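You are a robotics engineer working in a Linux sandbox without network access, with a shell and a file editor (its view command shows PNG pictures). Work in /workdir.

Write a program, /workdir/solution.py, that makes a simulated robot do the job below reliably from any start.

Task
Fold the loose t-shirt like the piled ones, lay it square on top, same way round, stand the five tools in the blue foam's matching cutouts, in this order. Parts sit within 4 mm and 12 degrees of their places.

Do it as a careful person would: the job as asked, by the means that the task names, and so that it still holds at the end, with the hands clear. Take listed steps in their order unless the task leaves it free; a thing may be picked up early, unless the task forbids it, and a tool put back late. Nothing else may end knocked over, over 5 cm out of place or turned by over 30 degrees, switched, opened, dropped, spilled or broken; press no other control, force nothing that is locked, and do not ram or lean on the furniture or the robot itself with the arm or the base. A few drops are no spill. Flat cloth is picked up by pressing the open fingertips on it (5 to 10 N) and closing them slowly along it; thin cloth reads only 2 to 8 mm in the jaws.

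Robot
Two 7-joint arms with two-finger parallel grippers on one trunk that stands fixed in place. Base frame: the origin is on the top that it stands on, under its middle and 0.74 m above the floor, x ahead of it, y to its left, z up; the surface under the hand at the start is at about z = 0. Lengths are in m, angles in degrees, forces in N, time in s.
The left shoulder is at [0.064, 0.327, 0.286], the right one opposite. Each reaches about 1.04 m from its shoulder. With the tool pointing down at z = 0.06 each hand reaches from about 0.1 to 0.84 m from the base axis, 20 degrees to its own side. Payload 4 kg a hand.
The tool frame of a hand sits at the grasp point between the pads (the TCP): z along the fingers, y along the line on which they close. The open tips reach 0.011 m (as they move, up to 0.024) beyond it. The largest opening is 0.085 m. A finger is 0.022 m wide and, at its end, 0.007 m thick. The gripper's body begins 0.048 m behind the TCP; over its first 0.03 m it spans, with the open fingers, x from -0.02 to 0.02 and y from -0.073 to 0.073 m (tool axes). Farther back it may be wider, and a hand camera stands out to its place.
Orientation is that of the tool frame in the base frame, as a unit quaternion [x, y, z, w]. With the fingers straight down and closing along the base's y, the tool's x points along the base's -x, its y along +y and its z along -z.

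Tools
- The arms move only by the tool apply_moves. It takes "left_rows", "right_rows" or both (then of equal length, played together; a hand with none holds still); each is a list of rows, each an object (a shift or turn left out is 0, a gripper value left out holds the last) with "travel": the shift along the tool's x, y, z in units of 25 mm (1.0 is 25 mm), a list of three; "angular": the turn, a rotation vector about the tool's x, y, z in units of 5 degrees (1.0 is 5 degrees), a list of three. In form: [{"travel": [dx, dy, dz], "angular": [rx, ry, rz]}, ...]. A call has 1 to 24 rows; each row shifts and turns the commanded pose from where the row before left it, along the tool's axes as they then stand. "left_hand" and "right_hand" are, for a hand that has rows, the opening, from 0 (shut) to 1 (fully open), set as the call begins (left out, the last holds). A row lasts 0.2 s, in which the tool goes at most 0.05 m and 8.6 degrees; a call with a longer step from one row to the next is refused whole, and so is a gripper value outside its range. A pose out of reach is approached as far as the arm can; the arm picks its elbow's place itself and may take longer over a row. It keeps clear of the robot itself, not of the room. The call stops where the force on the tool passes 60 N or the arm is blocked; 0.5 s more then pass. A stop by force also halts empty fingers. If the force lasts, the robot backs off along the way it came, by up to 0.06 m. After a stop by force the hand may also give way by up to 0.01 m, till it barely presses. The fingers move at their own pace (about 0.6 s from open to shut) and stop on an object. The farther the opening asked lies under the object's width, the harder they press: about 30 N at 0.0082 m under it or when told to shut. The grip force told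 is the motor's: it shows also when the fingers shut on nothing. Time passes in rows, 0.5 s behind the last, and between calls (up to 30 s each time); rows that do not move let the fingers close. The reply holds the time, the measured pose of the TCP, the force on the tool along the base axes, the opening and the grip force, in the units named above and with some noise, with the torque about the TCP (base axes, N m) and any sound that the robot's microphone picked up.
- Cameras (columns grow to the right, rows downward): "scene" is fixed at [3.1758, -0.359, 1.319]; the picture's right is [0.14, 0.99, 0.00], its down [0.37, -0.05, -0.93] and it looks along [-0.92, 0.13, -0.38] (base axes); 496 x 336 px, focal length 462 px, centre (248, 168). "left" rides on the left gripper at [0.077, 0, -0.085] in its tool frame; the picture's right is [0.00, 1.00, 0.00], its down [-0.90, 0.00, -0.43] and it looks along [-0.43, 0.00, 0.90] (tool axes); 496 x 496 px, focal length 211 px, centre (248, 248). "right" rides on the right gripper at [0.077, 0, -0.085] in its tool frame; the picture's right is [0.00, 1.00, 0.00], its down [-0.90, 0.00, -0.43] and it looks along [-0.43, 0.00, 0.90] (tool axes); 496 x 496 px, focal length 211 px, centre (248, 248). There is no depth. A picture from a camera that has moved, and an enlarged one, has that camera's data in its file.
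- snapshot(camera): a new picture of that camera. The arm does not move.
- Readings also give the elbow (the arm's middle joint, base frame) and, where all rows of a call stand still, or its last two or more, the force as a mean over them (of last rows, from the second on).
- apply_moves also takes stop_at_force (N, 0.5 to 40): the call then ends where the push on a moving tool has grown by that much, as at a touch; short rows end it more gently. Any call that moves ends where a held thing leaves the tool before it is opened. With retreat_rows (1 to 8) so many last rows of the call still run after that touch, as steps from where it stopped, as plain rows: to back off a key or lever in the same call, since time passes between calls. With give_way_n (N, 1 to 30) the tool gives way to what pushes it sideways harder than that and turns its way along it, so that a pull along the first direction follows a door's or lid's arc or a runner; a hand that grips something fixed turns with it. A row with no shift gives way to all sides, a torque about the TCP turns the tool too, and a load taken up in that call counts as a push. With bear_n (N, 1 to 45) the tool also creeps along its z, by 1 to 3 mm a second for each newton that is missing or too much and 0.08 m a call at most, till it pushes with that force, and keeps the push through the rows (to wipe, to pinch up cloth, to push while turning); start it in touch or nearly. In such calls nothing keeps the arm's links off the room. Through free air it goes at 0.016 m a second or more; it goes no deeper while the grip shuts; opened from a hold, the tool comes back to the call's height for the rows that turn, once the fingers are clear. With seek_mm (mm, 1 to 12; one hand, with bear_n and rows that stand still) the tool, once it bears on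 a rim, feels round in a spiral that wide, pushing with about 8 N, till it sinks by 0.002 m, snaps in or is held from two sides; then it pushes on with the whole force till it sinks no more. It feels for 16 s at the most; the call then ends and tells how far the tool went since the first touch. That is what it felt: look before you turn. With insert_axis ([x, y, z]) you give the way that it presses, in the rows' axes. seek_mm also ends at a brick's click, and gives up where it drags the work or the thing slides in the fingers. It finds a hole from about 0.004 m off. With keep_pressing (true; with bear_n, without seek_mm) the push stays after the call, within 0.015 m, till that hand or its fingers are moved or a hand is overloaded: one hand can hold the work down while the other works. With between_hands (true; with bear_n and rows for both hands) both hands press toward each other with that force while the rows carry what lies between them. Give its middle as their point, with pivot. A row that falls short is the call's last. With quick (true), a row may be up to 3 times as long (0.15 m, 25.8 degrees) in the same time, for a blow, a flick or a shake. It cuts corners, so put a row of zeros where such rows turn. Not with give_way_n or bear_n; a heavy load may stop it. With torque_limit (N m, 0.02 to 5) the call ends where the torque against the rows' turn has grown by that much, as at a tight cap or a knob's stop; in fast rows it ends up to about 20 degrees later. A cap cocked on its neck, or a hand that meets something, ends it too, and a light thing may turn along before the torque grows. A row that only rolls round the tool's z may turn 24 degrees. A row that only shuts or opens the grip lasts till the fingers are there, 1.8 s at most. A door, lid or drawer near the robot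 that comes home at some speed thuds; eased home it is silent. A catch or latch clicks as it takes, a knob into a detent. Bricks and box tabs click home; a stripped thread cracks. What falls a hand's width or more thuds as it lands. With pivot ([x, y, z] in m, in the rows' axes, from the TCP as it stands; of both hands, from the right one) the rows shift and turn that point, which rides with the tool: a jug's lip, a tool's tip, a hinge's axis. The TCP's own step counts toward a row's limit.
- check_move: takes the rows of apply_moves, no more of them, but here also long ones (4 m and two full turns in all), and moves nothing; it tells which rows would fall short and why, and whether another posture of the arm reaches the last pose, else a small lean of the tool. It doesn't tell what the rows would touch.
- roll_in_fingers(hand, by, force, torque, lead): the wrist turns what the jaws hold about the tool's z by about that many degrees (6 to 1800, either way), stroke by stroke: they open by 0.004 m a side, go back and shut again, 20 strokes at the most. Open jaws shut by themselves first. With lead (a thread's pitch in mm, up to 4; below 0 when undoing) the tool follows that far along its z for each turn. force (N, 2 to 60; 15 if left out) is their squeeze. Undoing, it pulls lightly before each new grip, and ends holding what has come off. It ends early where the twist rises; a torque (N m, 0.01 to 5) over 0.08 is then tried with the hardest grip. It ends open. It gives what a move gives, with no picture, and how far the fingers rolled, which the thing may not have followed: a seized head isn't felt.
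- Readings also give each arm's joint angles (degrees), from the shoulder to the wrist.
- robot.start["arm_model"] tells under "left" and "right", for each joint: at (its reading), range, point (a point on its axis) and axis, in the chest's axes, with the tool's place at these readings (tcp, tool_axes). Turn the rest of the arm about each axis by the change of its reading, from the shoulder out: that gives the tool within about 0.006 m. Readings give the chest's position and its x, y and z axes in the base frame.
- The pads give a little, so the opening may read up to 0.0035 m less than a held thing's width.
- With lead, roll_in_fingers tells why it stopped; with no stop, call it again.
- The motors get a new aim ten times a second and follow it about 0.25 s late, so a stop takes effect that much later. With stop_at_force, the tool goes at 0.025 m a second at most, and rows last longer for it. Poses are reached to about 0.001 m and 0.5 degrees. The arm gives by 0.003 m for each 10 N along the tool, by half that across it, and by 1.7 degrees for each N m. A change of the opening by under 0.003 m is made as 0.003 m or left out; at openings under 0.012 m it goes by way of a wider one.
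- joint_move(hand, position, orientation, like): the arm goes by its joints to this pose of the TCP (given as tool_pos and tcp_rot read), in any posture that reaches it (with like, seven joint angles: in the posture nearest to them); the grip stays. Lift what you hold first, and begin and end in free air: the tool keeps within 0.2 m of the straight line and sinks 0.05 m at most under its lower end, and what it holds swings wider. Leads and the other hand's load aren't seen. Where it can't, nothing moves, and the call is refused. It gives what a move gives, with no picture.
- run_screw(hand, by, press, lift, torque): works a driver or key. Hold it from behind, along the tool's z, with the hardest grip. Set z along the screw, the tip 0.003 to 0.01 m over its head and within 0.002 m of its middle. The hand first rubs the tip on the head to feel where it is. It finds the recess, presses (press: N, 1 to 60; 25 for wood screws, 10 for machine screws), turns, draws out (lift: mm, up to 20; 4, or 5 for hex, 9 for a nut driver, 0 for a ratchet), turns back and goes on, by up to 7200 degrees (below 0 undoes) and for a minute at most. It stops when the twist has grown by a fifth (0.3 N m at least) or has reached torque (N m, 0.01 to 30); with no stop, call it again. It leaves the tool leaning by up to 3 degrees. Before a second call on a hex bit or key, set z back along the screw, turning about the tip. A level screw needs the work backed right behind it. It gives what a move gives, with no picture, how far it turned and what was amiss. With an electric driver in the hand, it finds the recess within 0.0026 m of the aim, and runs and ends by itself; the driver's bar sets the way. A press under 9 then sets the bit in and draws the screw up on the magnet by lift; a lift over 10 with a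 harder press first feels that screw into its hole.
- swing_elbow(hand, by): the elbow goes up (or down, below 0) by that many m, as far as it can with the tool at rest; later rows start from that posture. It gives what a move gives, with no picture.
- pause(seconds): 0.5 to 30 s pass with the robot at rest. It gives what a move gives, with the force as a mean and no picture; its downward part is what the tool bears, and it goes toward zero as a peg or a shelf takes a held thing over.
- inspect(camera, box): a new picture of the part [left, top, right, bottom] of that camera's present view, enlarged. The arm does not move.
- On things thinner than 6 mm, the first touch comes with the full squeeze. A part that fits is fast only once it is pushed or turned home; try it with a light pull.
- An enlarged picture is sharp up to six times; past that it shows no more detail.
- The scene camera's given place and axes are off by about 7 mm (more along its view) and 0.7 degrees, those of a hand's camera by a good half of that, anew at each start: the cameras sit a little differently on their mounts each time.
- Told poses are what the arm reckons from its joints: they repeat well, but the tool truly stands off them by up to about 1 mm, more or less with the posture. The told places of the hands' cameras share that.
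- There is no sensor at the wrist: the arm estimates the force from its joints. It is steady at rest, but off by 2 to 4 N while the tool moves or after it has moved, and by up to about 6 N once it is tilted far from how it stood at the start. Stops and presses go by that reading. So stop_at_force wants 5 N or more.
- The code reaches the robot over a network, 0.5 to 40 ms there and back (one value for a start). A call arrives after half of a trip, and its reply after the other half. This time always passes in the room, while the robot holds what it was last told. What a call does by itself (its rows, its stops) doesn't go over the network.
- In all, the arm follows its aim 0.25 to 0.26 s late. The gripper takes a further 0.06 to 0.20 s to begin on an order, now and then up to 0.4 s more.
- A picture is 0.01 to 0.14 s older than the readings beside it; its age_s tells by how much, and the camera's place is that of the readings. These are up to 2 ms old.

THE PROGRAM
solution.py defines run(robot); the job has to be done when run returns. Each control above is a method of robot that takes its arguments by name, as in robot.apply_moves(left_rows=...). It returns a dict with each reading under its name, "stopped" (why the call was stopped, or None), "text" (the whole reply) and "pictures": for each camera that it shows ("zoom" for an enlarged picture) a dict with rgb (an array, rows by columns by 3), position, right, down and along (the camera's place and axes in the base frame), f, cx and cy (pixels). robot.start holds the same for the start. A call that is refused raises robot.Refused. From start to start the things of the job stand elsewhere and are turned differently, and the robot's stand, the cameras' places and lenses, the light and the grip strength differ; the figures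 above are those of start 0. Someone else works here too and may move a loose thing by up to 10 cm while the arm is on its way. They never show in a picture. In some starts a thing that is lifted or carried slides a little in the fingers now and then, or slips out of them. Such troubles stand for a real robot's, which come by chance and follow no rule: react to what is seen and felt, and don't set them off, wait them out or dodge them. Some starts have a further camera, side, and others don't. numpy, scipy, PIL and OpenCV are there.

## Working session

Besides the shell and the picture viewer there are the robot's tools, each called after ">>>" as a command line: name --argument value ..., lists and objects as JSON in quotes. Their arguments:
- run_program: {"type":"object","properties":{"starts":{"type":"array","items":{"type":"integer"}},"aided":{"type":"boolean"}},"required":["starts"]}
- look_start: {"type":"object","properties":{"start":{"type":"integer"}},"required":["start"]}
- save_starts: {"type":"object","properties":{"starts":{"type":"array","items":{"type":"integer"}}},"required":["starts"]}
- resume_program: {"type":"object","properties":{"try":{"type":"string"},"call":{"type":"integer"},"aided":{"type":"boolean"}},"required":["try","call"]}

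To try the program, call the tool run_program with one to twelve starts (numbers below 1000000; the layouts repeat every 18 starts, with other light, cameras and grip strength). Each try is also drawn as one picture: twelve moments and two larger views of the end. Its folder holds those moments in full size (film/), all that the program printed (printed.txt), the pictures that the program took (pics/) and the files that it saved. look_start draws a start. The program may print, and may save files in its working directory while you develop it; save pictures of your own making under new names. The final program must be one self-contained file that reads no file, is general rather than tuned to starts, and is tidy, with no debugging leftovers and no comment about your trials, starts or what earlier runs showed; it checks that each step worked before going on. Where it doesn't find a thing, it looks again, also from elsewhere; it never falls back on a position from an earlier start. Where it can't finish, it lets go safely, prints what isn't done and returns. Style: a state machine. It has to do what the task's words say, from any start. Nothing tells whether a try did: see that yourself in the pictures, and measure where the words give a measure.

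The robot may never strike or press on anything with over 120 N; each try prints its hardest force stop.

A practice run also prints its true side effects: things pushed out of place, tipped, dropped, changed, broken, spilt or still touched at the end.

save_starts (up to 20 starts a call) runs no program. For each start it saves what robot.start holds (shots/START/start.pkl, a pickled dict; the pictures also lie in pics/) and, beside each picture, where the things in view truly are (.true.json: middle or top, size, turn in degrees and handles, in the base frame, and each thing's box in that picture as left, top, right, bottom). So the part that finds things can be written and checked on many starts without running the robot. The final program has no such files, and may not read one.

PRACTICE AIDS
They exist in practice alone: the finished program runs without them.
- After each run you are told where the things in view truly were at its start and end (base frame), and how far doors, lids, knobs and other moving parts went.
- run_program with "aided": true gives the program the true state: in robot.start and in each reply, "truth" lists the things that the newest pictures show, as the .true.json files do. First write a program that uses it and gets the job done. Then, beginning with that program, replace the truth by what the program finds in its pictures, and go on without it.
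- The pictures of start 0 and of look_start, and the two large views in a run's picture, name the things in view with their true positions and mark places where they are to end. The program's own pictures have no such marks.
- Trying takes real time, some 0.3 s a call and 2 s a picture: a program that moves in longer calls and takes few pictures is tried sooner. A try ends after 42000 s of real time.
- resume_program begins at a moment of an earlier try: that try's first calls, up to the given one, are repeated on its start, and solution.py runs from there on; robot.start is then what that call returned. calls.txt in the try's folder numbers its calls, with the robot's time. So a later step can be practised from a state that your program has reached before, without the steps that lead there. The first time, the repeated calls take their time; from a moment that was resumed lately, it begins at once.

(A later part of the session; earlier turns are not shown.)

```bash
        flip = handy(hand, halfway.tip, halfway.facing) - halfway.facing

        def leg(*arguments):
            goal = pose(*arguments)
            return {hand: replace(goal, facing=goal.facing + flip)}

        rig.travel(hand, leg(0, 0.025, SAFE_HEIGHT, LONG_STEP)[hand])
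        rig.move(leg(0, 0.025, 0.05, LONG_STEP))
        if rig.move(leg(0, 0.025, 0, 0.005), touch=9):
            raise Setback('the fingers came down on something')
        shares = np.linspace(0, 1, int(push.length / 0.028) + 2)[1:]
        rig.move(leg(0, 0, 0, 0.0125), *(leg(share, 0, 0, 0.03) for share in shares),
                 leg(1, 0.02, 0, 0.03), leg(1, 0.02, SAFE_HEIGHT, LONG_STEP))
        place, yaw = push.after(1)
        self.patch.yaw = np.degrees(yaw)
        self.patch.centre = spatial(place) - self.load.heavy * heading(self.patch.yaw)


def slide(scene, load, look, goal, slack, region):
    """Looks and pushes by turns till the load is at the goal, give or take about slack (x, y, yaw)."""
    posts = [(MAST, 0.06), (SHOULDER[load.hand], 0.075)]
    posts += [(s.centre, s.footprint.length / 2 + 0.015) for s in scene.sightings.values()]
    for _ in range(8):
        patch = look()
        off = np.append((patch.centre - goal.centre)[:2], wrap(patch.yaw - goal.yaw))
        if (abs(off) < 1.4 * np.array(slack)).all():
            return
        pusher = Pusher(load, patch, region, posts)
        pusher.make(scene.rig, pusher.first_push(goal, slack))
    raise Setback('the pushes do not bring it to its place')


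E
cat > fin/h_toolwork.py <<'E'
# ---------------------------------------------------------------------------- handling tools

PARKING = {'left': [vec(0.555, 0.94), vec(0.555, 0.87), vec(0.5, 0.965)],
           'right': [vec(0.53, -0.36), vec(0.42, -0.36), vec(0.32, -0.36), vec(0.27, -0.46 + 0.1)]}
PAD_TO_TIP, FINGER_PLAY, CARRY_CLEARANCE = 0.012, 0.014, 0.018


@dataclass
class Grasp:
    """How a hand holds a tool."""
    hand: str
    sighting: Sighting
    width: float        # between the pads
    pad: float          # height of the pads' middle over the tool's foot
    tilt: float         # lean of the fingers toward where the camera faces

    def pose(self, foot, facing, step=LONG_STEP):
        lean = self.tilt * heading(facing)
        return Pose(foot + Z * self.pad + PAD_TO_TIP * hand_axes(facing, lean)[:, 2], facing, lean, step)

    def foot(self, pose):
        return pose.tip - self.pose(vec(0, 0), pose.facing).tip

    def room(self, foot, facing, obstacles):
        """How far the open fingers stay from the obstacles."""
        pose, half = self.pose(foot, facing), (self.width + FINGER_PLAY) / 2
        fingers = np.vstack([block((-0.011, 0.011), (-half - 0.008, half + 0.008), (0,)),
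                             block((-0.017, 0.017), (-half - 0.022, half + 0.022), (-0.04,))])
        points = pose.tip + fingers @ hand_axes(facing, pose.lean).T
        return min(np.maximum(shape.distance(points), points[:, 2] - top).min() for shape, top in obstacles)


def route(hand, start, goal, radius, obstacles):
    """Close points along a low way between two places, each at the height of what has to be cleared there."""
    def heights(points):
        ramps = [top - 2 * np.maximum(shape.distance(points) - radius, 0) for shape, top in obstacles]
        return np.maximum(np.max(ramps, axis=0), 0)

    def ways(vias, count):
        share = np.linspace(0, 1, count)[:, None]
        vias = vias[:, None]
        return np.concatenate([start + share * (vias - start), vias + share * (goal - vias)], axis=1) * (1, 1, 0)

    vias = np.vstack([(start + goal) / 2, block(np.arange(0.22, 0.58, 0.035), np.arange(-0.36, 0.97, 0.035), (0,))])
    points = ways(vias, 40)
    reach = np.linalg.norm((points - SHOULDER[hand])[..., :2], axis=2)
    toll = 1 + 60 * heights(points) + 2000 * np.maximum(0.26 - reach, 0) + 300 * np.maximum(reach - 0.7, 0)
    best = np.argmin((np.linalg.norm(np.diff(points, axis=1), axis=2) * toll[:, 1:]).sum(axis=1))
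    points = ways(vias[best:best + 1], 200)[0]
    points[:, 2] = heights(points)
    return points


class ToolWork:
    """Picking up, carrying and setting down the tools."""

    def __init__(self, scene):
        self.scene, self.rig = scene, scene.rig
        self.grasp = None

    def best_facing(self, grasp, foot, yaw):
        """The facing that leaves the fingers most room, for a tool that has this yaw or is round."""
        obstacles, bearing = self.scene.obstacles(grasp.sighting.tool), azimuth(grasp.hand, foot)

        def merit(off):
            strain = arm_angles(grasp.hand, foot + 0.06 * Z, grasp.tilt * np.cos(np.radians(off)))[3]
            return min(grasp.room(foot, bearing + off, obstacles), 0.012) - 0.00003 * abs(off) - 0.002 * strain

        if grasp.sighting.footprint.corner:
            return bearing + max(range(-90, 91, 10), key=merit)
        return bearing + max((off for off in wrap(yaw - bearing + np.array([0, 180])) if abs(off) < 130), key=merit)

    def pick(self, sighting, tilt=0.0, facing=None):
        hand, foot, width = nearer_hand(sighting.centre), sighting.foot, sighting.footprint.width
        pad = sighting.tool.grip + PAD_TO_TIP if sighting.stands else max(0.019, sighting.height / 2)
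        grasp = Grasp(hand, sighting, width, pad, tilt)
        facing = self.best_facing(grasp, foot, sighting.footprint.yaw) if facing is None else facing
        over = foot + Z * (sighting.height - pad + 0.025)
        self.rig.move({hand: grasp.pose(at_height(foot, max(over[2], 0.1)), facing)}, {hand: grasp.pose(over, facing)},
                      fingers=width + FINGER_PLAY)
        touched = self.rig.move({hand: grasp.pose(foot, facing, 0.005)}, touch=8)
        if touched and grasp.foot(self.rig.pose(hand))[2] > foot[2] + 0.006:
            raise Setback(f'the fingers came down on something at the {sighting.tool.name}')
        self.rig.stay([hand], fingers=0)
        if not -0.011 < self.rig.gap(hand) - width < 0.004:
            raise Setback(f'the {sighting.tool.name} is not in the fingers')
        self.grasp = grasp

    def check_hold(self):
        if self.rig.gap(self.grasp.hand) < self.grasp.width - 0.012:
            raise Setback(f'the {self.grasp.sighting.tool.name} has slipped out')

    def carry(self, goal, facing):
        """Takes the held tool to just over the goal, as low as the things on the way allow."""
        grasp, start = self.grasp, self.rig.pose(self.grasp.hand)
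        radius = max(np.hypot(grasp.sighting.footprint.length, grasp.width) / 2, grasp.width / 2 + 0.02) + 0.008
        points = route(grasp.hand, grasp.foot(start), goal, radius, self.scene.obstacles(grasp.sighting.tool))
        points += Z * CARRY_CLEARANCE
        gone = np.append(0, np.cumsum(np.linalg.norm(np.diff(points, axis=0), axis=1)))
        shares = np.linspace(0, 1, int(gone[-1] / 0.022) + 2)
        feet = np.array([np.interp(shares * gone[-1], gone, column) for column in points.T]).T
        self.rig.move(*({grasp.hand: grasp.pose(foot, start.facing + share * (facing - start.facing), 0.025)}
                        for foot, share in zip(feet, shares)))
        self.check_hold()

    def feel_down(self, foot, facing, over):
        """Lowers the held tool from the height over till it touches; gives the height that its foot should have."""
        hand = self.grasp.hand
        self.rig.move({hand: self.grasp.pose(at_height(foot, over), facing, 0.025)})
        self.rig.move({hand: self.grasp.pose(at_height(foot, over), facing)},
                      {hand: self.grasp.pose(foot - 0.006 * Z, facing, 0.004)}, touch=6)
        self.check_hold()
        return self.grasp.foot(self.rig.pose(hand))[2]

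    def release(self):
        """Opens the fingers a little and draws them off; notes where the tool should be now."""
        grasp, self.grasp = self.grasp, None
        pose, old = self.rig.pose(grasp.hand), grasp.sighting
        axes = turn(Z * (pose.facing - old.footprint.yaw)) @ old.axes
        self.scene.sightings[old.tool.name] = Sighting(old.tool, at_height(grasp.foot(pose), old.height / 2), axes)
        self.rig.stay([grasp.hand], fingers=max(self.rig.gap(grasp.hand), grasp.width - 0.007) + FINGER_PLAY)
        back = pose.tip - 0.055 * hand_axes(pose.facing, pose.lean)[:, 2]
        self.rig.move({grasp.hand: replace(pose, tip=back)}, {grasp.hand: Pose(at_height(back, SAFE_HEIGHT))})

    def set_down(self, place, facing):
        self.carry(place, facing)
        self.feel_down(place, facing, CARRY_CLEARANCE)
        self.release()

    def free_place(self, hand, tool, reaches, lane=(0.0,)):
        """The place at one of these reaches with most room, also at the distances lane outward from it."""
        bearings, obstacles = np.arange(-60, 61, 5), self.scene.obstacles(tool)
        places = [at_height(SHOULDER[hand], 0) + reach * heading(bearing) for reach in reaches for bearing in bearings]

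        def merit(place):
            points = place + np.outer(lane, heading(azimuth(hand, place)))
            room = min(shape.distance(points).min() for shape, _ in obstacles)
            return min(room, 0.1) - 0.05 * apart(place, self.rig.tip(hand))

        return max((place for place in places if inside(place, TABLE, 0.06) and nearer_hand(place) == hand), key=merit)

    def put_aside(self):
        """Gets rid of a held tool, or notes where it has slipped out."""
        grasp = self.grasp
        try:
            self.check_hold()
            place = self.free_place(grasp.hand, grasp.sighting.tool, (0.4, 0.45, 0.5, 0.55))
            self.set_down(place, azimuth(grasp.hand, place))
        finally:
            if self.grasp:
                self.release()

    def upright(self, tool):
        """Locates the tool; if it has fallen over, tips it up by quarter turns in a free place."""
        for _ in range(6):
            sighting = self.scene.locate(tool)
            if sighting.stands and sighting.foot[2] != FOAM_TOP:
                return sighting
            hand, yaw = nearer_hand(sighting.centre), sighting.footprint.yaw
            place = self.free_place(hand, tool, (0.54,), np.arange(-0.16, 0.11, 0.02))
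            bearing = azimuth(hand, place)
            if not sighting.stands and apart(sighting.centre, place) < 0.03 and abs(wrap(yaw - bearing)) < 25:
                self.tip_up(sighting, handy(hand, place, yaw, 360))
                continue
            self.pick(sighting, self.tilt_for(hand, sighting.centre))
            self.set_down(place, handy(hand, place, self.rig.pose(hand).facing + bearing - yaw, 360))
        raise Setback(f'the {tool.name} does not come to stand')

    def tip_up(self, sighting, facing):
        """Turns the end of the tool that points away from the arm upward."""
        self.pick(sighting, -30, facing)
        grasp, half = self.grasp, sighting.footprint.length / 2
        high = np.hypot(half, sighting.height / 2) + CARRY_CLEARANCE
        self.rig.move(*({grasp.hand: replace(grasp, pad=high, tilt=tilt).pose(sighting.foot, facing, 0.02)}
                        for tilt in np.linspace(-30, 60, 14)))
        raised = turn(90 * np.cross(heading(facing), Z)) @ sighting.axes
        self.grasp = replace(grasp, sighting=replace(sighting, axes=raised), pad=max(half, 0.019), tilt=60)
        self.feel_down(sighting.foot, facing, high - self.grasp.pad)
        self.release()

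    @staticmethod
    def tilt_for(hand, *places):
        return max(0.0, *(least_tilt(hand, at_height(place, 0.06)) for place in places))

    def is_parked(self, tool):
        sighting = self.scene.sightings.get(tool.name)
        return sighting and any(apart(sighting.centre, place) < 0.012 for place in PARKING[nearer_hand(sighting.centre)])

    def park(self, tool):
        """Stands the tool at the table's edge, out of the shirt's way."""
        sighting = self.upright(tool)
        hand, obstacles = nearer_hand(sighting.centre), self.scene.obstacles(tool)

        def room(place):
            ends = place + np.outer((-0.5, 0, 0.5), X * (tool.size[0] - tool.size[1]))
            return min(0.022, min(shape.distance(ends).min() for shape, _ in obstacles) - tool.size[1] / 2)

        place = max(PARKING[hand], key=room)
        if room(place) < 0.012:
            raise Setback(f'there is no room to park the {tool.name}')
        self.pick(sighting, self.tilt_for(hand, sighting.centre, place))
        self.set_down(place, azimuth(hand, place) if self.grasp.tilt else 0)
        if not self.scene.locate(tool).stands:
            self.upright(tool)

    def is_in_place(self, tool, cutout):
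        sighting = self.scene.locate(tool)
        askew = 0 if tool.round else wrap(sighting.footprint.yaw - cutout.yaw, 180)
        return sighting.stands and apart(sighting.centre, cutout.centre) < 0.004 and abs(askew) < 10

    def insert(self, tool):
        """Stands the tool in its cutout. It is let go only on the cutout's floor, which is felt for if need be."""
        hand = nearer_hand(self.upright(tool).centre)
        cutout = self.scene.look_at_foam(hand).cutouts.get(tool.name)
        if not cutout:
            raise Setback(f'the cutout for the {tool.name} is not in view')
        sighting = self.upright(tool)
        if nearer_hand(sighting.centre) != hand:
            raise Setback(f'the {tool.name} has moved')
        self.pick(sighting, self.tilt_for(hand, sighting.centre))
        facing = self.best_facing(self.grasp, at_height(cutout.centre, FOAM_FLOOR), cutout.yaw)
        self.carry(cutout.centre, facing)
        touches = []
        for along, across in ((0, 0), (2.2, 0), (-2.2, 0), (0, 2), (0, -2), (4.4, 0), (-4.4, 0), (6.6, 0), (-6.6, 0)):
            foot = at_height(cutout.centre + turn(Z * facing) @ vec(along, across) / 1000, FOAM_FLOOR)
            touches.append((self.feel_down(foot, facing, FOAM_TOP + CARRY_CLEARANCE), foot))
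            (lowest, best), highest = min(touches, key=lambda touch: touch[0]), max(touch[0] for touch in touches)
            if lowest < FOAM_TOP - 0.004 or highest - lowest > 0.009:
                break
            self.rig.move({hand: self.grasp.pose(at_height(foot, FOAM_TOP + CARRY_CLEARANCE), facing, 0.02)})
        else:
            raise Setback(f'the {tool.name} does not go into its cutout')
        if best is not foot:
            self.rig.move({hand: self.grasp.pose(at_height(foot, FOAM_TOP + CARRY_CLEARANCE), facing, 0.02)})
            self.feel_down(best, facing, FOAM_TOP + CARRY_CLEARANCE)
        self.release()
        if not self.is_in_place(tool, cutout):
            raise Setback(f'the {tool.name} does not stand in its cutout')


E
cat > fin/i_fold.py <<'E'
# ----------------------------------------------------------------------------------- folding

SHIRT_LENGTH = 0.654        # from the hem to the collar's tips, less what the fold takes
HEM_GRIP_WIDTH, SHOULDER_GRIP_WIDTH = 0.429, 0.37
HALF_FOLD_LENGTH = 0.364
SIDE_LINE = 0.117           # from the shirt's middle to the line by which it is hung for the side folds
FOLD_GRIP, FOLD_STRETCH, FAR_LEAN = 0.018, 0.003, 0
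LOST_GAP, WEAK_SQUEEZE = 0.0012, 12

# Ways of the fingertips in the drapes. SPREAD: (x, z, share of the sag that a bunched corner is given).
SPREAD_UP = [(0.38, 0.49, 0.7), (0.275, 0.705, 1)]
SPREAD_DOWN = [(0.285, 0.675, 1), (0.485, 0.55, 1), (0.605, 0.37, 1), (0.5, 0.25, 1), (0.6, 0.13, 0.7), (0.54, 0.05, 0)]
HALVE_UP = [(0.31, 0.4), (0.235, 0.635)]
HALVE_DOWN = [(0.255, 0.59), (0.465, 0.485), (0.605, 0.285), (0.42, 0.125)]
PILE_DOWN = [(-0.1, 0.555), (0.163, 0.32), (-0.115, 0.054)]     # (across the pile, z)


def pair(middle, across, width, z, facings, step=LONG_STEP):
    """Poses of both hands on a level line; the left one lies toward the heading across."""
    return {hand: Pose(at_height(middle + SIDE[hand] * width / 2 * heading(across), z), facing, step=step)
            for hand, facing in zip(HANDS, facings)}


class Folding:
    """The three drapes that fold the shirt."""

    def __init__(self, scene):
        self.scene, self.rig = scene, scene.rig
        self.holds = False
        self.hem_depth = None       # how far under the collar's tips the hem of the halved shirt lies

    def pinch(self, places, facings, opening, force):
        """Takes up the cloth at a place for each hand; gives the middle between the grips, and their distance."""
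        def poses(z, step):
            return {hand: Pose(at_height(places[hand], z), facing, step=step) for hand, facing in zip(HANDS, facings)}

        goals = poses(0.16, LONG_STEP)
        for hand in sorted(HANDS, key=lambda h: -apart(goals[h].tip, self.rig.tip(OTHER[h]))):
            self.rig.travel(hand, goals[hand])
        low = 0.008 + fingertip_reach(opening) - TCP_TO_TIP
        self.rig.move(poses(0.06, LONG_STEP), poses(low, 0.025), fingers=opening)
        if any(self.scene.shirt.has_moved(self.rig.view(hand), places[hand]) for hand in HANDS):
            raise Setback('the shirt has moved')
        self.rig.stay(HANDS, rows=5, bear_n=force)
        self.rig.stay(HANDS, fingers=0, bear_n=force)
        for _ in range(3):
            weak = [hand for hand in HANDS if self.rig.squeeze(hand) < WEAK_SQUEEZE]
            if weak:
                self.rig.stay(weak, fingers=0.0125)
                self.rig.stay(weak, fingers=0)
        self.holds = True
        self.check_hold()
        tips = [self.rig.tip(hand) for hand in HANDS]
        return at_height(np.mean(tips, axis=0), 0), apart(*tips)

    def check_hold(self):
        if min(self.rig.gap(hand) for hand in HANDS) < LOST_GAP:
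            raise Setback('the shirt is not in both hands')

    def drape(self, *legs, settle=0):
        self.rig.move(*legs, settle=settle)
        self.check_hold()

    def let_go(self, opening=0.04):
        self.rig.stay(HANDS, fingers=opening)
        self.holds = False
        self.rig.move({hand: Pose(self.rig.tip(hand) + 0.12 * Z) for hand in HANDS})

    def put_down(self):
        """Lowers whatever of the shirt is held onto the table."""
        tips = {hand: self.rig.tip(hand) for hand in HANDS}
        middle, height = np.mean(list(tips.values()), axis=0), min(tip[2] for tip in tips.values())
        if height > 0.1:
            shift = vec(0.45, 0.05) - middle if height > 0.2 else 0 * Z
            with suppress(Setback):
                self.rig.move({hand: Pose(at_height(tip + shift, 0.06), step=0.035) for hand, tip in tips.items()})
        self.let_go()

    def spread(self):
        """Hangs the shirt by its hem and lays its shoulders down flat, with the rest in pleats behind them."""
        shirt = self.scene.look_at_shirt(vec(0.44, 0.26))
        corners, yaw = shirt.hem_corners()
        if not 0.3 < apart(*corners.values()) < 0.48 or abs(yaw) > 35:
            raise Setback('the hem is not in view')
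        sag = {hand: 0.055 * (shirt.roughness(corners[hand]) > 0.19) for hand in HANDS}
        places = {hand: corners[hand] - turn(Z * yaw) @ vec(0.02, 0.012 * SIDE[hand]) for hand in HANDS}
        middle, width = self.pinch(places, (yaw, yaw), 0.042, 7)

        def legs(way, step):
            return [{hand: Pose(vec(x, 0.01 + SIDE[hand] * HEM_GRIP_WIDTH / 2, z - share * sag[hand]), 0, step=step)
                     for hand in HANDS} for x, z, share in way]

        self.drape(pair(middle, yaw + 90, width + 0.015, 0.06, (yaw, yaw)))
        self.drape(pair(vec(0.48, 0.11), 90, 0.41, 0.28, (0, 0)), *legs(SPREAD_UP, LONG_STEP), settle=2)
        self.drape(*legs(SPREAD_DOWN, 0.04))
        self.let_go(WIDE_OPEN)

    def halve(self):
        """Hangs the shirt by its shoulders, lays its lower half down and the upper half back over it."""
        collar, yaw = self.scene.look_at_shirt(vec(0.4, 0.0)).collar()
        depth = neckline(SHOULDER_GRIP_WIDTH / 2) + 0.02
        places = {hand: collar + turn(Z * yaw) @ vec(depth, SIDE[hand] * SHOULDER_GRIP_WIDTH / 2) for hand in HANDS}
        middle, width = self.pinch(places, (yaw - 180, yaw + 180), 0.042, 7)
        facings, y = (-180, 180), -0.015
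        self.drape(pair(middle + 0.02 * X, yaw + 90, width, 0.15, facings),
                   *(pair(vec(x, y), 90, width, z, facings) for x, z in HALVE_UP), settle=2)
        self.drape(*(pair(vec(x, y), 90, width, z, facings, 0.042) for x, z in HALVE_DOWN))
        lower = Cloth([self.rig.view(hand) for hand in HANDS], vec(0.35, y), 0.003)
        left, right = (lower.span(vec(0, y + side * SIDE_LINE), 2 * X)[0] * 2 for side in (1, -1))
        skew = np.clip(np.degrees((right - left) / (2 * SIDE_LINE)), -3.5, 3.5)
        tips = (left + right) / 2 - (2 * HALF_FOLD_LENGTH - SHIRT_LENGTH)
        end = np.clip(tips + depth - 0.007, 0.255, 0.33)
        self.drape(pair(vec(end, y), 90 + skew, width, 0.012, facings, 0.04))
        self.let_go()
        collar, yaw, _ = self.look_at_half()
        self.hem_depth = (vec(right, y - SIDE_LINE) - collar) @ heading(yaw)

    def look_at_half(self):
        """The halved shirt's collar, the heading from there to its stripe, and its length."""
        shirt = self.scene.look_at_shirt(vec(0.4, -0.015))
        collar, stripes = shirt.collar()[0], shirt.stripes()
        if not stripes:
            raise Setback('the halved shirt does not lie flat')
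        yaw = angle_of(stripes[0].centre - collar)
        return collar, yaw, shirt.span(collar, heading(yaw))[1]

    def lay_on_pile(self):
        """Hangs the halved shirt by a line beside its middle and drapes it on the pile, sides underneath."""
        collar, yaw, length = self.look_at_half()
        line = collar - SIDE_LINE * heading(yaw + 90)
        shoulder, fold = self.scene.shirt.span(line, heading(yaw))
        near, far = max(shoulder + 0.018, self.hem_depth + 0.014), fold - FOLD_GRIP
        places = {'left': line + near * heading(yaw), 'right': line + far * heading(yaw)}
        pile = self.scene.pile
        middle, width = self.pinch(places, (yaw, yaw + 175), 0.06, 10)
        target = pile.centre + ((near + far - length) / 2 + 0.004) * heading(pile.yaw)

        def line_at(place, turned, z, step=0.045):
            return pair(place, turned + 180, width + FOLD_STRETCH, z, (turned, turned + 175), step)

        def over_pile(across, z):
            return line_at(target + across * heading(pile.yaw + 90), pile.yaw, z, 0.04)

        self.drape(line_at(middle, yaw, 0.1), line_at(middle + 0.04 * Y, -45, 0.27),
                   line_at(vec(0.36, 0.04), pile.yaw, 0.45), line_at(vec(0.3, 0.17), pile.yaw, 0.59))
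        self.drape(over_pile(-0.13, 0.59), settle=2)
        self.drape(*(over_pile(across, z) for across, z in PILE_DOWN))
        self.scene.shirt, self.scene.pile_top = None, 0.09
        self.let_go(0.034)
        self.rig.move({'right': Pose(vec(0.42, 0.1, 0.25), 60)}, {'right': ASIDE['right']})

    def check(self):
        """Whether the folded shirt lies square on the pile, by its outline and its stripe."""
        pile = self.scene.pile
        packet = Cloth([self.scene.look('left', pile.centre, 0.34, 0)], pile.centre, 0.055)
        beyond = (abs(pile.local(packet.outline)).max(axis=0) - (FOLDED_LENGTH / 2, FOLDED_WIDTH / 2)).max()
        stripes = packet.stripes()
        if beyond > 0.025 or not stripes or abs(pile.local(stripes[0].centre) - (STRIPE_ON_PILE, 0)).max() > 0.025:
            raise Setback('the shirt does not lie square on the pile')


E
cat > fin/j_job.py <<'E'
# ----------------------------------------------------------------------------- state machine

class Job:
    """Each state is a method that begins by looking and raises Setback if it did not work; then it is tried again."""

    # state: (tries, next state, next state once the tries are used up, what is then left undone)
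    STATES = {
        'calibrate': (3, 'survey', 'retire', 'the whole job'),
        'survey': (2, 'park_tools', 'retire', 'the whole job'),
        'park_tools': (8, 'clear_foam', 'stand_tools', 'folding the shirt'),
        'clear_foam': (3, 'spread', 'return_foam', 'folding the shirt'),
        'spread': (4, 'halve', 'return_foam', 'folding the shirt'),
        'halve': (3, 'fetch_pile', 'return_foam', 'folding the shirt'),
        'fetch_pile': (3, 'lay_on_pile', 'return_pile', 'laying the shirt on the pile'),
        'lay_on_pile': (3, 'check_fold', 'return_pile', 'laying the shirt on the pile'),
        'check_fold': (1, 'return_pile', 'return_pile', 'laying the shirt square'),
        'return_pile': (3, 'return_foam', 'return_foam', 'putting the pile back'),
        'return_foam': (3, 'stand_tools', 'stand_tools', 'putting the foam back'),
        'stand_tools': (10, 'retire', 'retire', 'standing all tools in the foam'),
        'retire': (2, None, None, 'drawing the hands back'),
    }

    def __init__(self, robot):
        self.rig = Rig(robot)
        self.scene = Scene(self.rig)
        self.tools, self.folding = ToolWork(self.scene), Folding(self.scene)
        self.foam_home = self.pile_home = None
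        self.loose = list(TOOLS)

    def run(self):
        state, failures, undone = 'calibrate', 0, []
        while state:
            tries, after_success, after_failure, task = self.STATES[state]
            try:
                getattr(self, state)()
                state, failures = after_success, 0
            except Setback as setback:
                print(f'{state}: {setback}')
                self.let_go()
                failures += 1
                if failures == tries:
                    undone.append(task)
                    state, failures = after_failure, 0
        print('Not done: ' + '; '.join(undone) if undone else 'Done.')

    def let_go(self):
        """Puts down what the hands hold, and lifts them clear."""
        with suppress(Setback):
            if self.tools.grasp:
                self.tools.put_aside()
            if self.folding.holds:
                self.folding.put_down()
        for hand in HANDS:
            with suppress(Setback):
                if self.rig.tip(hand)[2] < SAFE_HEIGHT - 0.015:
                    self.rig.stay([hand], fingers=self.rig.gap(hand) + 0.008)
                    self.rig.rise([hand])

    def calibrate(self):
        for hand in HANDS:
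            self.rig.travel(hand, ASIDE[hand])
            self.rig.view(hand)
        for hand in HANDS:
            self.scene.calibrate(hand)

    def survey(self):
        self.scene.look_at_foam('right')
        self.scene.survey_tools()
        self.scene.look_at_pile()
        self.scene.look_at_shirt(vec(0.44, 0.26))

    def park_tools(self):
        def order(tool):
            sighting = self.scene.sightings.get(tool.name)
            return (0, sighting.centre[1]) if sighting and sighting.centre[1] < 0.15 else (1, -TOOLS.index(tool))

        for tool in sorted(TOOLS, key=order):
            if not self.tools.is_parked(tool):
                self.tools.park(tool)

    def slide_foam(self, goal, slack):
        def look():
            outline = self.scene.look_at_foam('right').outline
            outline.yaw = goal.yaw + wrap(outline.yaw - goal.yaw, 180)
            return outline

        slide(self.scene, FOAM, look, goal, slack, TABLE)

    def clear_foam(self):
        self.foam_home = self.foam_home or replace(self.scene.look_at_foam('right').outline)
        self.slide_foam(replace(self.foam_home, centre=vec(0.115, -0.115), yaw=90), (0.005, 0.015, 5))

    def spread(self):
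        self.folding.spread()

    def halve(self):
        self.folding.halve()

    def fetch_pile(self):
        """Slides the pile beside the shirt, turned so that both hands reach along its side."""
        self.pile_home = self.pile_home or replace(self.scene.look_at_pile())
        edge = min(self.scene.shirt.outline[:, 1].max(), 0.28)
        goal = replace(self.pile_home, centre=vec(0.425, max(0.47, edge + 0.21)), yaw=-87)
        slide(self.scene, PILE, self.scene.look_at_pile, goal, (0.012, 0.01, 4), (-0.06, 0.65, edge, 1.03))

    def lay_on_pile(self):
        self.folding.lay_on_pile()

    def check_fold(self):
        self.folding.check()

    def return_pile(self):
        if self.pile_home:
            slide(self.scene, PILE, self.scene.look_at_pile, self.pile_home, (0.014, 0.014, 6), (-0.08, 0.65, 0.1, 1.03))

    def return_foam(self):
        if self.foam_home:
            self.slide_foam(self.foam_home, (0.01, 0.01, 5))

    def stand_tools(self):
        while self.loose:
            self.loose.append(self.loose.pop(0))
            self.tools.insert(self.loose[-1])
            self.loose.pop()

    def retire(self):
        for hand in HANDS:
            self.rig.withdraw(hand)


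def run(robot):
    Job(robot).run()
E
sed -i 's/^from dataclasses import dataclass, replace/from contextlib import suppress\nfrom dataclasses import dataclass, replace/' fin/a_base.py
cat > dev/wrap.py <<'E'


# ===== development wrapper
import json as _json, pickle as _pickle, time as _time, traceback as _tb
np.set_printoptions(precision=4, suppress=True, linewidth=200)
_T0 = _time.time(); D = {'n': 0, 'truth': {}, 'state': '', 'k': 0}
def log(*a): print(*a, file=open('log.txt', 'a'), flush=True)
_call = Rig.call
def _logged_call(self, control, **a):
    D['n'] += 1
    r = _call(self, control, **a)
    D['fresh'] = r.get('truth') or []
    folded = sorted([t for t in D['fresh'] if t['name'].startswith('folded')], key=lambda t: -t['centre'][2])
    if folded: D['slabs'] = folded
    for t in D['fresh']: D['truth'][t['name']] = t
    if control not in ('snapshot', 'inspect'):
        hs = [h for h in HANDS if h + '_rows' in a or a.get('hand') == h]
        log(f"[{D['n']}] {control[:5]} t={r['t']} real={_time.time()-_T0:.0f}", {k: v for k, v in a.items() if k in ('bear_n', 'stop_at_force')} or '',
            *[f"| {h[0]} {self.tip(h)} f{self.pose(h).facing:.0f} g{self.gap(h)*1000:.1f} F{r[h+'_contact_force']} gf{self.squeeze(h)} q{np.round(r[h+'_joint angles']).astype(int)}" for h in hs], r['stopped'] or '')
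        if 'short' in r['text'] or 'thud' in r['text']: log('   TEXT', [l for l in r['text'].split('\n') if 'short' in l or 'thud' in l])
    elif a['camera'] in HANDS:
        p = r['pictures'].get('zoom') or r['pictures'][a['camera']]; h = a['camera']; D['last'] = (p, h)
        name = f"v{D['n']:03d}{h[0]}"
        _json.dump({'truth': D['fresh'], 'pos': self.frame(h)[0].tolist(), 'rot': self.frame(h)[1].tolist(), 'gap': self.gap(h), 'mount': self.mount[h].tolist(), 'tint': np.array(self.tint.get(h, Z)).tolist(), 'state': D['state'], 'cam': {k: np.array(v).tolist() for k, v in p.items() if k != 'rgb'}}, open(name + '.json', 'w'))
        cv2.imwrite(name + '.png', np.asarray(p['rgb'])[..., ::-1])
    return r
Rig.call = _logged_call
def watch(rig, name, c=(.4, .25, .15), r=.6):
    p = rig.robot.start['pictures']['scene']
    if not 1 < p['position'][0] < 4: return
    d = np.array(c) - p['position']; z = d @ p['along']; u = (p['cx'] + p['f'] * (d @ p['right']) / z, p['cy'] + p['f'] * (d @ p['down']) / z)
    k = p['f'] * r / np.linalg.norm(d); H, W = p['rgb'].shape[:2]
    q = rig.call('inspect', camera='scene', box=[int(v) for v in (max(0, u[0]-k), max(0, u[1]-k*.68), min(W, u[0]+k), min(H, u[1]+k*.68))])['pictures']['zoom']
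    cv2.imwrite(name + '.png', np.asarray(q['rgb'])[..., ::-1])
def spy(cls, name, after):
    f = getattr(cls, name)
    def g(self, *a, **k):
        r = f(self, *a, **k)
        try: after(self, r, *a)
        except Exception: log('spy failed', name, _tb.format_exc())
        return r
    setattr(cls, name, g)
def _true(name): return ([t for t in D['fresh'] if name in t['name']] or [None])[0]
def _spot(self, r, tool, view, place, radius):
    t = _true(tool.name)
    if r or radius < .1: log('   spot', tool.name, f"v{D['n']:03d}", r and (r.centre, 'q', round(r.quality, 2), 'stands' if r.stands else r.axes[2]), t and ('err', r and ((r.centre - t['centre']) * 1000).round(1), r and round(wrap(r.footprint.yaw - t['yaw'], 180), 1), 'tilt', t.get('tilt')))
spy(Scene, 'spot', _spot)
spy(Scene, 'calibrate', lambda s, r, h: log('   mount', h, s.rig.mount[h]))
spy(Scene, 'look_at_foam', lambda s, r, h: log('   foam', r.outline.centre, round(r.outline.yaw, 1), {n: c.centre[:2] for n, c in r.cutouts.items()}, _true('foam') and (_true('foam')['centre'], _true('foam')['yaw'])))
spy(Scene, 'look_at_pile', lambda s, r: log('   pile', f"v{D['n']:03d}", r.centre, round(r.yaw, 1), round(r.length, 3), round(r.width, 3), [(t['centre'], t['yaw']) for t in D.get('slabs', [])]))
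spy(Scene, 'look_at_shirt', lambda s, r, p: log('   SHIRT', f"v{D['n']:03d}", {k: v for k, v in D['truth'].get('crew t-shirt', {}).items() if k not in ('box', 'name')}))
spy(Pusher, 'make', lambda s, r, rig, p: log('   PUSH', np.round([p.place.real, p.place.imag, p.yaw, p.course, p.bend, p.length], 3), 'expected', s.patch.centre, round(s.patch.yaw, 1)))
spy(ToolWork, 'feel_down', lambda s, r, *a: log('   touch', round(r, 4)))
spy(Cloth, 'collar', lambda s, r: log('   collar', r))
spy(Folding, 'look_at_half', lambda s, r: log('   half', r, 'hem', s.hem_depth))
def _state(name):
    f = getattr(Job, name)
    def g(self):
        D['state'] = name; log('STATE', name, 'call', D['n'])
        if name in SKIP: return
        try: f(self)
        except Setback as e: log('SETBACK', name, e); raise
        finally:
            if name in AFTER: AFTER[name](self)
    setattr(Job, name, g)
SKIP, AFTER = set(), {}
for _n in Job.STATES: _state(_n)
def variant(key): pass
def run(robot):
    key = KEYS.get(tuple(np.round(robot.start['left_tool_pos'], 3))); log('START', key); variant(key)
    job = Job(robot); D['job'] = job
    try: job.run()
    except Exception: log(_tb.format_exc()); print('CRASH', _tb.format_exc()[-200:])
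E
cat > dev/mk2.py <<'E'
import sys,pickle,glob,numpy as np
src=''.join(open(f).read() for f in sorted(glob.glob('/workdir/fin/?_*.py')))
if len(sys.argv)>1:
    K={}
    for f in glob.glob('/workdir/shots/*/start.pkl'):
        d=pickle.load(open(f,'rb')); K[tuple(float(x) for x in np.round(d['left_tool_pos'],3))]=int(f.split('/')[-2])
    src+=''.join(open('/workdir/dev/'+f).read()+'\n' for f in sys.argv[1:])+'KEYS='+repr(K)+'\n'
open('/workdir/solution.py','w').write(src); compile(src,'s','exec')
E
cat > dev/x1.py <<'E'
SKIP.update(['spread','halve','lay_on_pile','check_fold','fetch_pile','return_pile'])
E
python3 dev/mk2.py wrap.py x1.py; wc solution.py; python3 -m pyflakes solution.py 2>&1 | head
```

```text
 1645  9419 80891 solution.py
python3.13: No module named pyflakes
```

```bash
cd /workdir; ls; wc -l fin/*.py dev/wrap.py dev/x1.py dev/mk2.py; cat fin/a_base.py fin/b_view.py
```

```text
dev
fin
pics
runs
shots
solution.py
start0
v
   89 fin/a_base.py
  213 fin/b_view.py
  144 fin/c_tools.py
  113 fin/d_cloth.py
  210 fin/e_motion.py
  121 fin/f_scene.py
  145 fin/g_push.py
  240 fin/h_toolwork.py
  161 fin/i_fold.py
  132 fin/j_job.py
   73 dev/wrap.py
    1 dev/x1.py
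    8 dev/mk2.py
 1650 total
"""Fold the loose t-shirt onto its pile, then stand the five tools in the foam's cutouts.

The shirt is folded in the air, in three two-handed drapes: by the hem to spread its shoulders,
by the shoulders to halve it, and by one side edge to fold the sides under while it goes down on
the pile. That needs a clear table and the pile within reach of both hands, so tools, foam and
pile are moved first, and foam and pile are put back afterwards. Everything is found with the
hand cameras. Lengths are in m and angles in degrees; the class Job holds the state machine.
"""
from contextlib import suppress
from dataclasses import dataclass, replace

import cv2
import numpy as np
from scipy.ndimage import distance_transform_edt, map_coordinates
from scipy.optimize import least_squares, minimize
from scipy.spatial.transform import Rotation

HANDS = ('left', 'right')
SIDE = {'left': 1, 'right': -1}
X, Y, Z = np.eye(3)
TABLE = (-0.17, 0.60, -0.40, 1.00)      # regions are (x from, x to, y from, y to)


class Setback(Exception):
    """A step did not work as it should."""


# ---------------------------------------------------------------------------------- geometry

def vec(x, y, z=0.0):
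    return np.array([x, y, z], float)


def at_height(point, z):
    return vec(point[0], point[1], z)


def heading(angle):
    return vec(np.cos(np.radians(angle)), np.sin(np.radians(angle)))


def angle_of(v):
    return np.degrees(np.arctan2(v[1], v[0]))


def apart(a, b):
    """Distance on the table."""
    return np.hypot(a[0] - b[0], a[1] - b[1])


def wrap(angle, period=360):
    return (angle + period / 2) % period - period / 2


def turn(rotation_vector):
    return Rotation.from_rotvec(rotation_vector, degrees=True).as_matrix()


def turn_between(a, b):
    """The rotation vector from axes a to axes b, in a's axes."""
    return Rotation.from_matrix(a.T @ b).as_rotvec(degrees=True)


def around(point, half):
    return point[0] - half, point[0] + half, point[1] - half, point[1] + half


def inside(point, region, margin=0.0):
    x, y = point[..., 0], point[..., 1]
    return ((x > region[0] + margin) & (x < region[1] - margin)
            & (y > region[2] + margin) & (y < region[3] - margin))


def block(xs, ys, zs):
    return np.array([[x, y, z] for x in xs for y in ys for z in zs])


def prism(length, width, corner, low, high):
    """Corners of an upright prism with rounded edges; a cylinder if corner is half the width."""
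    rim = np.array([heading(a)[:2] for a in np.arange(7.5, 360, 15)])
    rim = np.sign(rim) * (np.array([length, width]) / 2 - corner) + rim * corner
    return np.array([[x, y, z] for x, y in rim for z in (low, high)])


def fingertip_reach(gap):
    """How far the fingertips reach beyond the TCP at this opening."""
    return np.sqrt(0.05706 ** 2 - (gap / 2 - 0.005) ** 2) - 0.032


# ---------------------------------------------------------------------------------- pictures

# Tests on r = log(red / green) and b = log(blue / green), which are 0 on the table,
# and on the brightness v, which is 1 there.
COLOURS = {
    'cloth': lambda r, b, v: (r - b / 2 > 0.3) & (r + b / 5 > 0) & (r > 0.08) & (b < 0.02),
    'red': lambda r, b, v: (r > 0.3) & (b > -0.32) & (b < 0.3) & (v > 0.4),
    'purple': lambda r, b, v: (r > 0.04) & (b > 0.27) & (r + b > 0.45),
    'green': lambda r, b, v: (r < -0.3) & (b < 0.22),
    'yellow': lambda r, b, v: (b < -0.36) & (r < np.maximum(-b / 5, -b / 2 - 0.2)) & (r > -0.35) & (v > 0.3),
    'blue': lambda r, b, v: (r < -0.25) & (b > 0.35),
    'black': lambda r, b, v: (v < 0.33 + 1.2 * np.clip(b, 0, 0.18)) & (r < 0.5) & (r > -0.3),
    'white': lambda r, b, v: (b > 0.09) & (b < 0.5) & (abs(r + 0.1) < 0.18) & (v > 0.45),
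    'table': lambda r, b, v: (abs(r) < 0.1) & (abs(b) < 0.1) & (v > 0.4) & (v < 1.15),
}


def colour_mask(tones, *names):
    return np.any([COLOURS[name](*np.moveaxis(tones, -1, 0)) for name in names], axis=0)


def chroma(rgb):
    return np.log((rgb[..., ::2] + 8) / (rgb[..., 1:2] + 8))


def closed(mask, size):
    disc = cv2.getStructuringElement(cv2.MORPH_ELLIPSE, (int(size) | 1,) * 2)
    return cv2.morphologyEx(mask.astype(np.uint8), cv2.MORPH_CLOSE, disc) > 0


def opened(mask, size):
    return ~closed(~mask, size)


def outlines(mask):
    """Outer contours of a mask's patches, the largest first."""
    found = cv2.findContours(mask.astype(np.uint8), cv2.RETR_EXTERNAL, cv2.CHAIN_APPROX_NONE)[0]
    return sorted(found, key=cv2.contourArea, reverse=True)


def paint_hull(canvas, pixels, value):
    hull = cv2.convexHull(np.round(np.clip(pixels, -2e4, 2e4) * 16).astype(np.int32))
    cv2.fillConvexPoly(canvas, hull, value, cv2.LINE_8, 4)


class View:
    """A hand camera's picture, placed in the base frame."""

    def __init__(self, picture, tcp, axes, gap, mount, tint):
        self.rgb = np.asarray(picture['rgb'], np.float32)
        self.focal = picture['f']
        self.middle = np.array([picture['cx'], picture['cy']]) - 0.5
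        told = np.array([picture['right'], picture['down'], picture['along']]).T
        self.told = np.array(picture['position']), Rotation.from_matrix(told).as_matrix()
        self.remount(mount)
        self.clear = self.past_the_hand(tcp, axes, gap)
        self.retint(tint)

    def remount(self, mount):
        """Corrects the told place by a shift and a turn in the camera's own axes."""
        position, axes = self.told
        self.position, self.axes = position + axes @ mount[:3], axes @ turn(mount[3:])

    def retint(self, tint):
        smooth = cv2.GaussianBlur(self.rgb, (0, 0), 0.5 + self.focal / 1000)
        self.tones = np.dstack([chroma(smooth) - tint[:2], smooth.max(axis=2) / tint[2]]).astype(np.float32)

    def past_the_hand(self, tcp, axes, gap):
        """The pixels that the hand itself doesn't hide."""
        half, tip = gap / 2, fingertip_reach(gap)
        pad = block((-0.013, 0.013), (half - 0.002, half + 0.012), (tip + 0.002, -0.04))
        links = np.vstack([block((0.0, 0.017), (half, half + 0.022), (tip - 0.045,)),
                           block((0.0, 0.02), (0.005, 0.075), (-0.064, -0.085))])
        palm = block((-0.03, 0.02), (-0.05, 0.05), (-0.052, -0.085))
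        canvas = np.ones(self.rgb.shape[:2], np.uint8)
        for part in (pad, links, pad * (1, -1, 1), links * (1, -1, 1), palm):
            paint_hull(canvas, self.pixels(tcp + part @ axes.T), 0)
        return canvas > 0

    def pixels(self, points):
        local = (points - self.position) @ self.axes
        return self.middle + self.focal * local[..., :2] / np.maximum(local[..., 2:], 1e-3)

    def points(self, pixels, z):
        """Where the pixels' rays come down to the height z."""
        flat = (np.asarray(pixels, float) - self.middle) / self.focal
        rays = np.concatenate([flat, np.ones_like(flat[..., :1])], axis=-1) @ self.axes.T
        return self.position + rays * (z - self.position[2]) / np.minimum(rays[..., 2:], -1e-3)


class Plan:
    """A level plane as seen from above, put together from views. Rows run along x, columns along y."""

    def __init__(self, views, region, z, cell=0.001):
        self.origin, self.cell = vec(region[0], region[2], z), cell
        x, y = np.meshgrid(np.arange(*region[:2], cell), np.arange(*region[2:], cell), indexing='ij')
        self.grid = np.dstack([x, y, np.full_like(x, z)])
        self.rgb, self.tones = np.zeros((2,) + self.grid.shape, np.float32)
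        nearest = np.full(x.shape, np.inf)
        for view in views:
            pixels = view.pixels(self.grid).astype(np.float32)
            distance = np.linalg.norm(self.grid - view.position, axis=2)
            shown = cv2.remap(view.clear.astype(np.uint8), pixels, None, cv2.INTER_NEAREST) > 0
            better = shown & (distance < nearest)
            nearest[better] = distance[better]
            for mine, its in ((self.rgb, view.rgb), (self.tones, view.tones)):
                mine[better] = cv2.remap(its, pixels, None, cv2.INTER_LINEAR, None, cv2.BORDER_REPLICATE)[better]
        self.seen = np.isfinite(nearest)

    def mask(self, *colours):
        return colour_mask(self.tones, *colours) & self.seen

    def points(self, contour):
        columns, rows = np.reshape(contour, (-1, 2)).T
        return self.origin + self.cell * np.column_stack([rows, columns, np.zeros(len(rows))])

    def filled(self, contour):
        return cv2.drawContours(np.zeros(self.seen.shape, np.uint8), [contour], -1, 1, -1) > 0


def table_tint(view):
    """The table's colour and brightness in this camera, from a view that shows mostly table."""
    plan = Plan([view], TABLE, 0.0, 0.004)
    rgb = plan.rgb[plan.seen & (plan.rgb.min(axis=2) > 50)]
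    tones = np.column_stack([chroma(rgb), rgb.max(axis=1)])
    return np.median(tones[(abs(tones[:, :2] - (0.15, -0.25)) < 0.25).all(axis=1)], axis=0)


@dataclass
class Patch:
    """A rectangle on the table; yaw is the heading of its long side."""
    centre: np.ndarray
    yaw: float
    length: float
    width: float
    corner: float = 0.0

    def local(self, points):
        return ((points - self.centre) @ turn(Z * self.yaw))[..., :2]

    def distance(self, points):
        beyond = abs(self.local(points)) - (self.length / 2, self.width / 2) + self.corner
        return np.maximum(np.linalg.norm(np.maximum(beyond, 0), axis=-1) - self.corner, 0)


def patch_of(points, trim=0.0):
    """The rectangle round an outline; trim leaves out that percentage of it on each side."""
    def spans(yaw):
        return np.percentile((points @ turn(Z * yaw))[:, :2], (trim, 100 - trim), axis=0)

    rough = cv2.minAreaRect(np.float32(points[:, :2] * 1000))[2]
    yaw = min(rough + np.arange(-8, 8.1, 0.25), key=lambda a: np.prod(np.ptp(spans(a), axis=0)))
    size = np.ptp(spans(yaw), axis=0)
    centre = turn(Z * yaw) @ vec(*spans(yaw).mean(axis=0))
    return Patch(centre, wrap(yaw + 90 * (size[1] > size[0]), 180), size.max(), size.min())


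# -------------------------------------------------------------------------------------- foam

FOAM_TOP, FOAM_FLOOR = 0.022, 0.008


@dataclass
class Foam:
    outline: Patch
    cutouts: dict       # a Patch for each tool whose cutout shows empty


def find_foam(view):
    rough = Plan([view], TABLE, FOAM_TOP, 0.003)
    patches = outlines(closed(rough.mask('blue'), 3))
    if not patches or cv2.contourArea(patches[0]) * rough.cell ** 2 < 0.006:
        return None
    plan = Plan([view], around(patch_of(rough.points(patches[0])).centre, 0.14), FOAM_TOP, 0.0004)
    blue = plan.mask('blue')
    blueness, light = plan.rgb[..., 2] - plan.rgb[..., 0], plan.rgb[..., 1]
    sure = opened(blue & (light > 0.6 * np.median(light[blue])), 13).astype(np.float32)
    top = blue
    for value in (blueness, light):     # the walls are blue too, but darker than the top near them
        usual = cv2.blur(value * sure, (41, 41)) / (cv2.blur(sure, (41, 41)) + 1e-6)
        top = top & (value > 0.72 * usual)
    rim = outlines(opened(top, 5))[0]
    foam = Foam(patch_of(plan.points(rim), 2), {})
    for contour in outlines(opened(plan.filled(rim) & ~top, 9)):
        hole = patch_of(plan.points(contour), 4)
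        for tool in TOOLS:
            play = np.array([hole.length, hole.width]) - tool.size[:2]
            if (play > -0.001).all() and (play < 0.008).all():
                if tool.round:
                    hole.centre = at_height(plan.grid[plan.filled(contour)].mean(axis=0), 0)
                foam.cutouts[tool.name] = hole
    return foam


def fit_mount(views, foams):
    """The camera's error on its mount that makes all views agree about the cutouts, and what is left."""
    names = [t.name for t in TOOLS if all(t.name in foam.cutouts for foam in foams)]
    if len(names) < 3:
        raise Setback('too few cutouts seen')
    pixels = [view.pixels(np.array([at_height(foam.cutouts[n].centre, FOAM_TOP) for n in names]))
              for view, foam in zip(views, foams)]
    usual = np.array([0.004] * 3 + [0.4] * 3)

    def misfit(mount):
        for view in views:
            view.remount(mount)
        places = np.array([view.points(p, FOAM_TOP) for view, p in zip(views, pixels)])[..., :2]
        return np.append((places - places.mean(axis=0)).ravel(), 0.0003 * mount / usual)

    fit = least_squares(misfit, np.zeros(6), x_scale=usual)
    return fit.x, abs(misfit(fit.x)[:-6]).max()
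```

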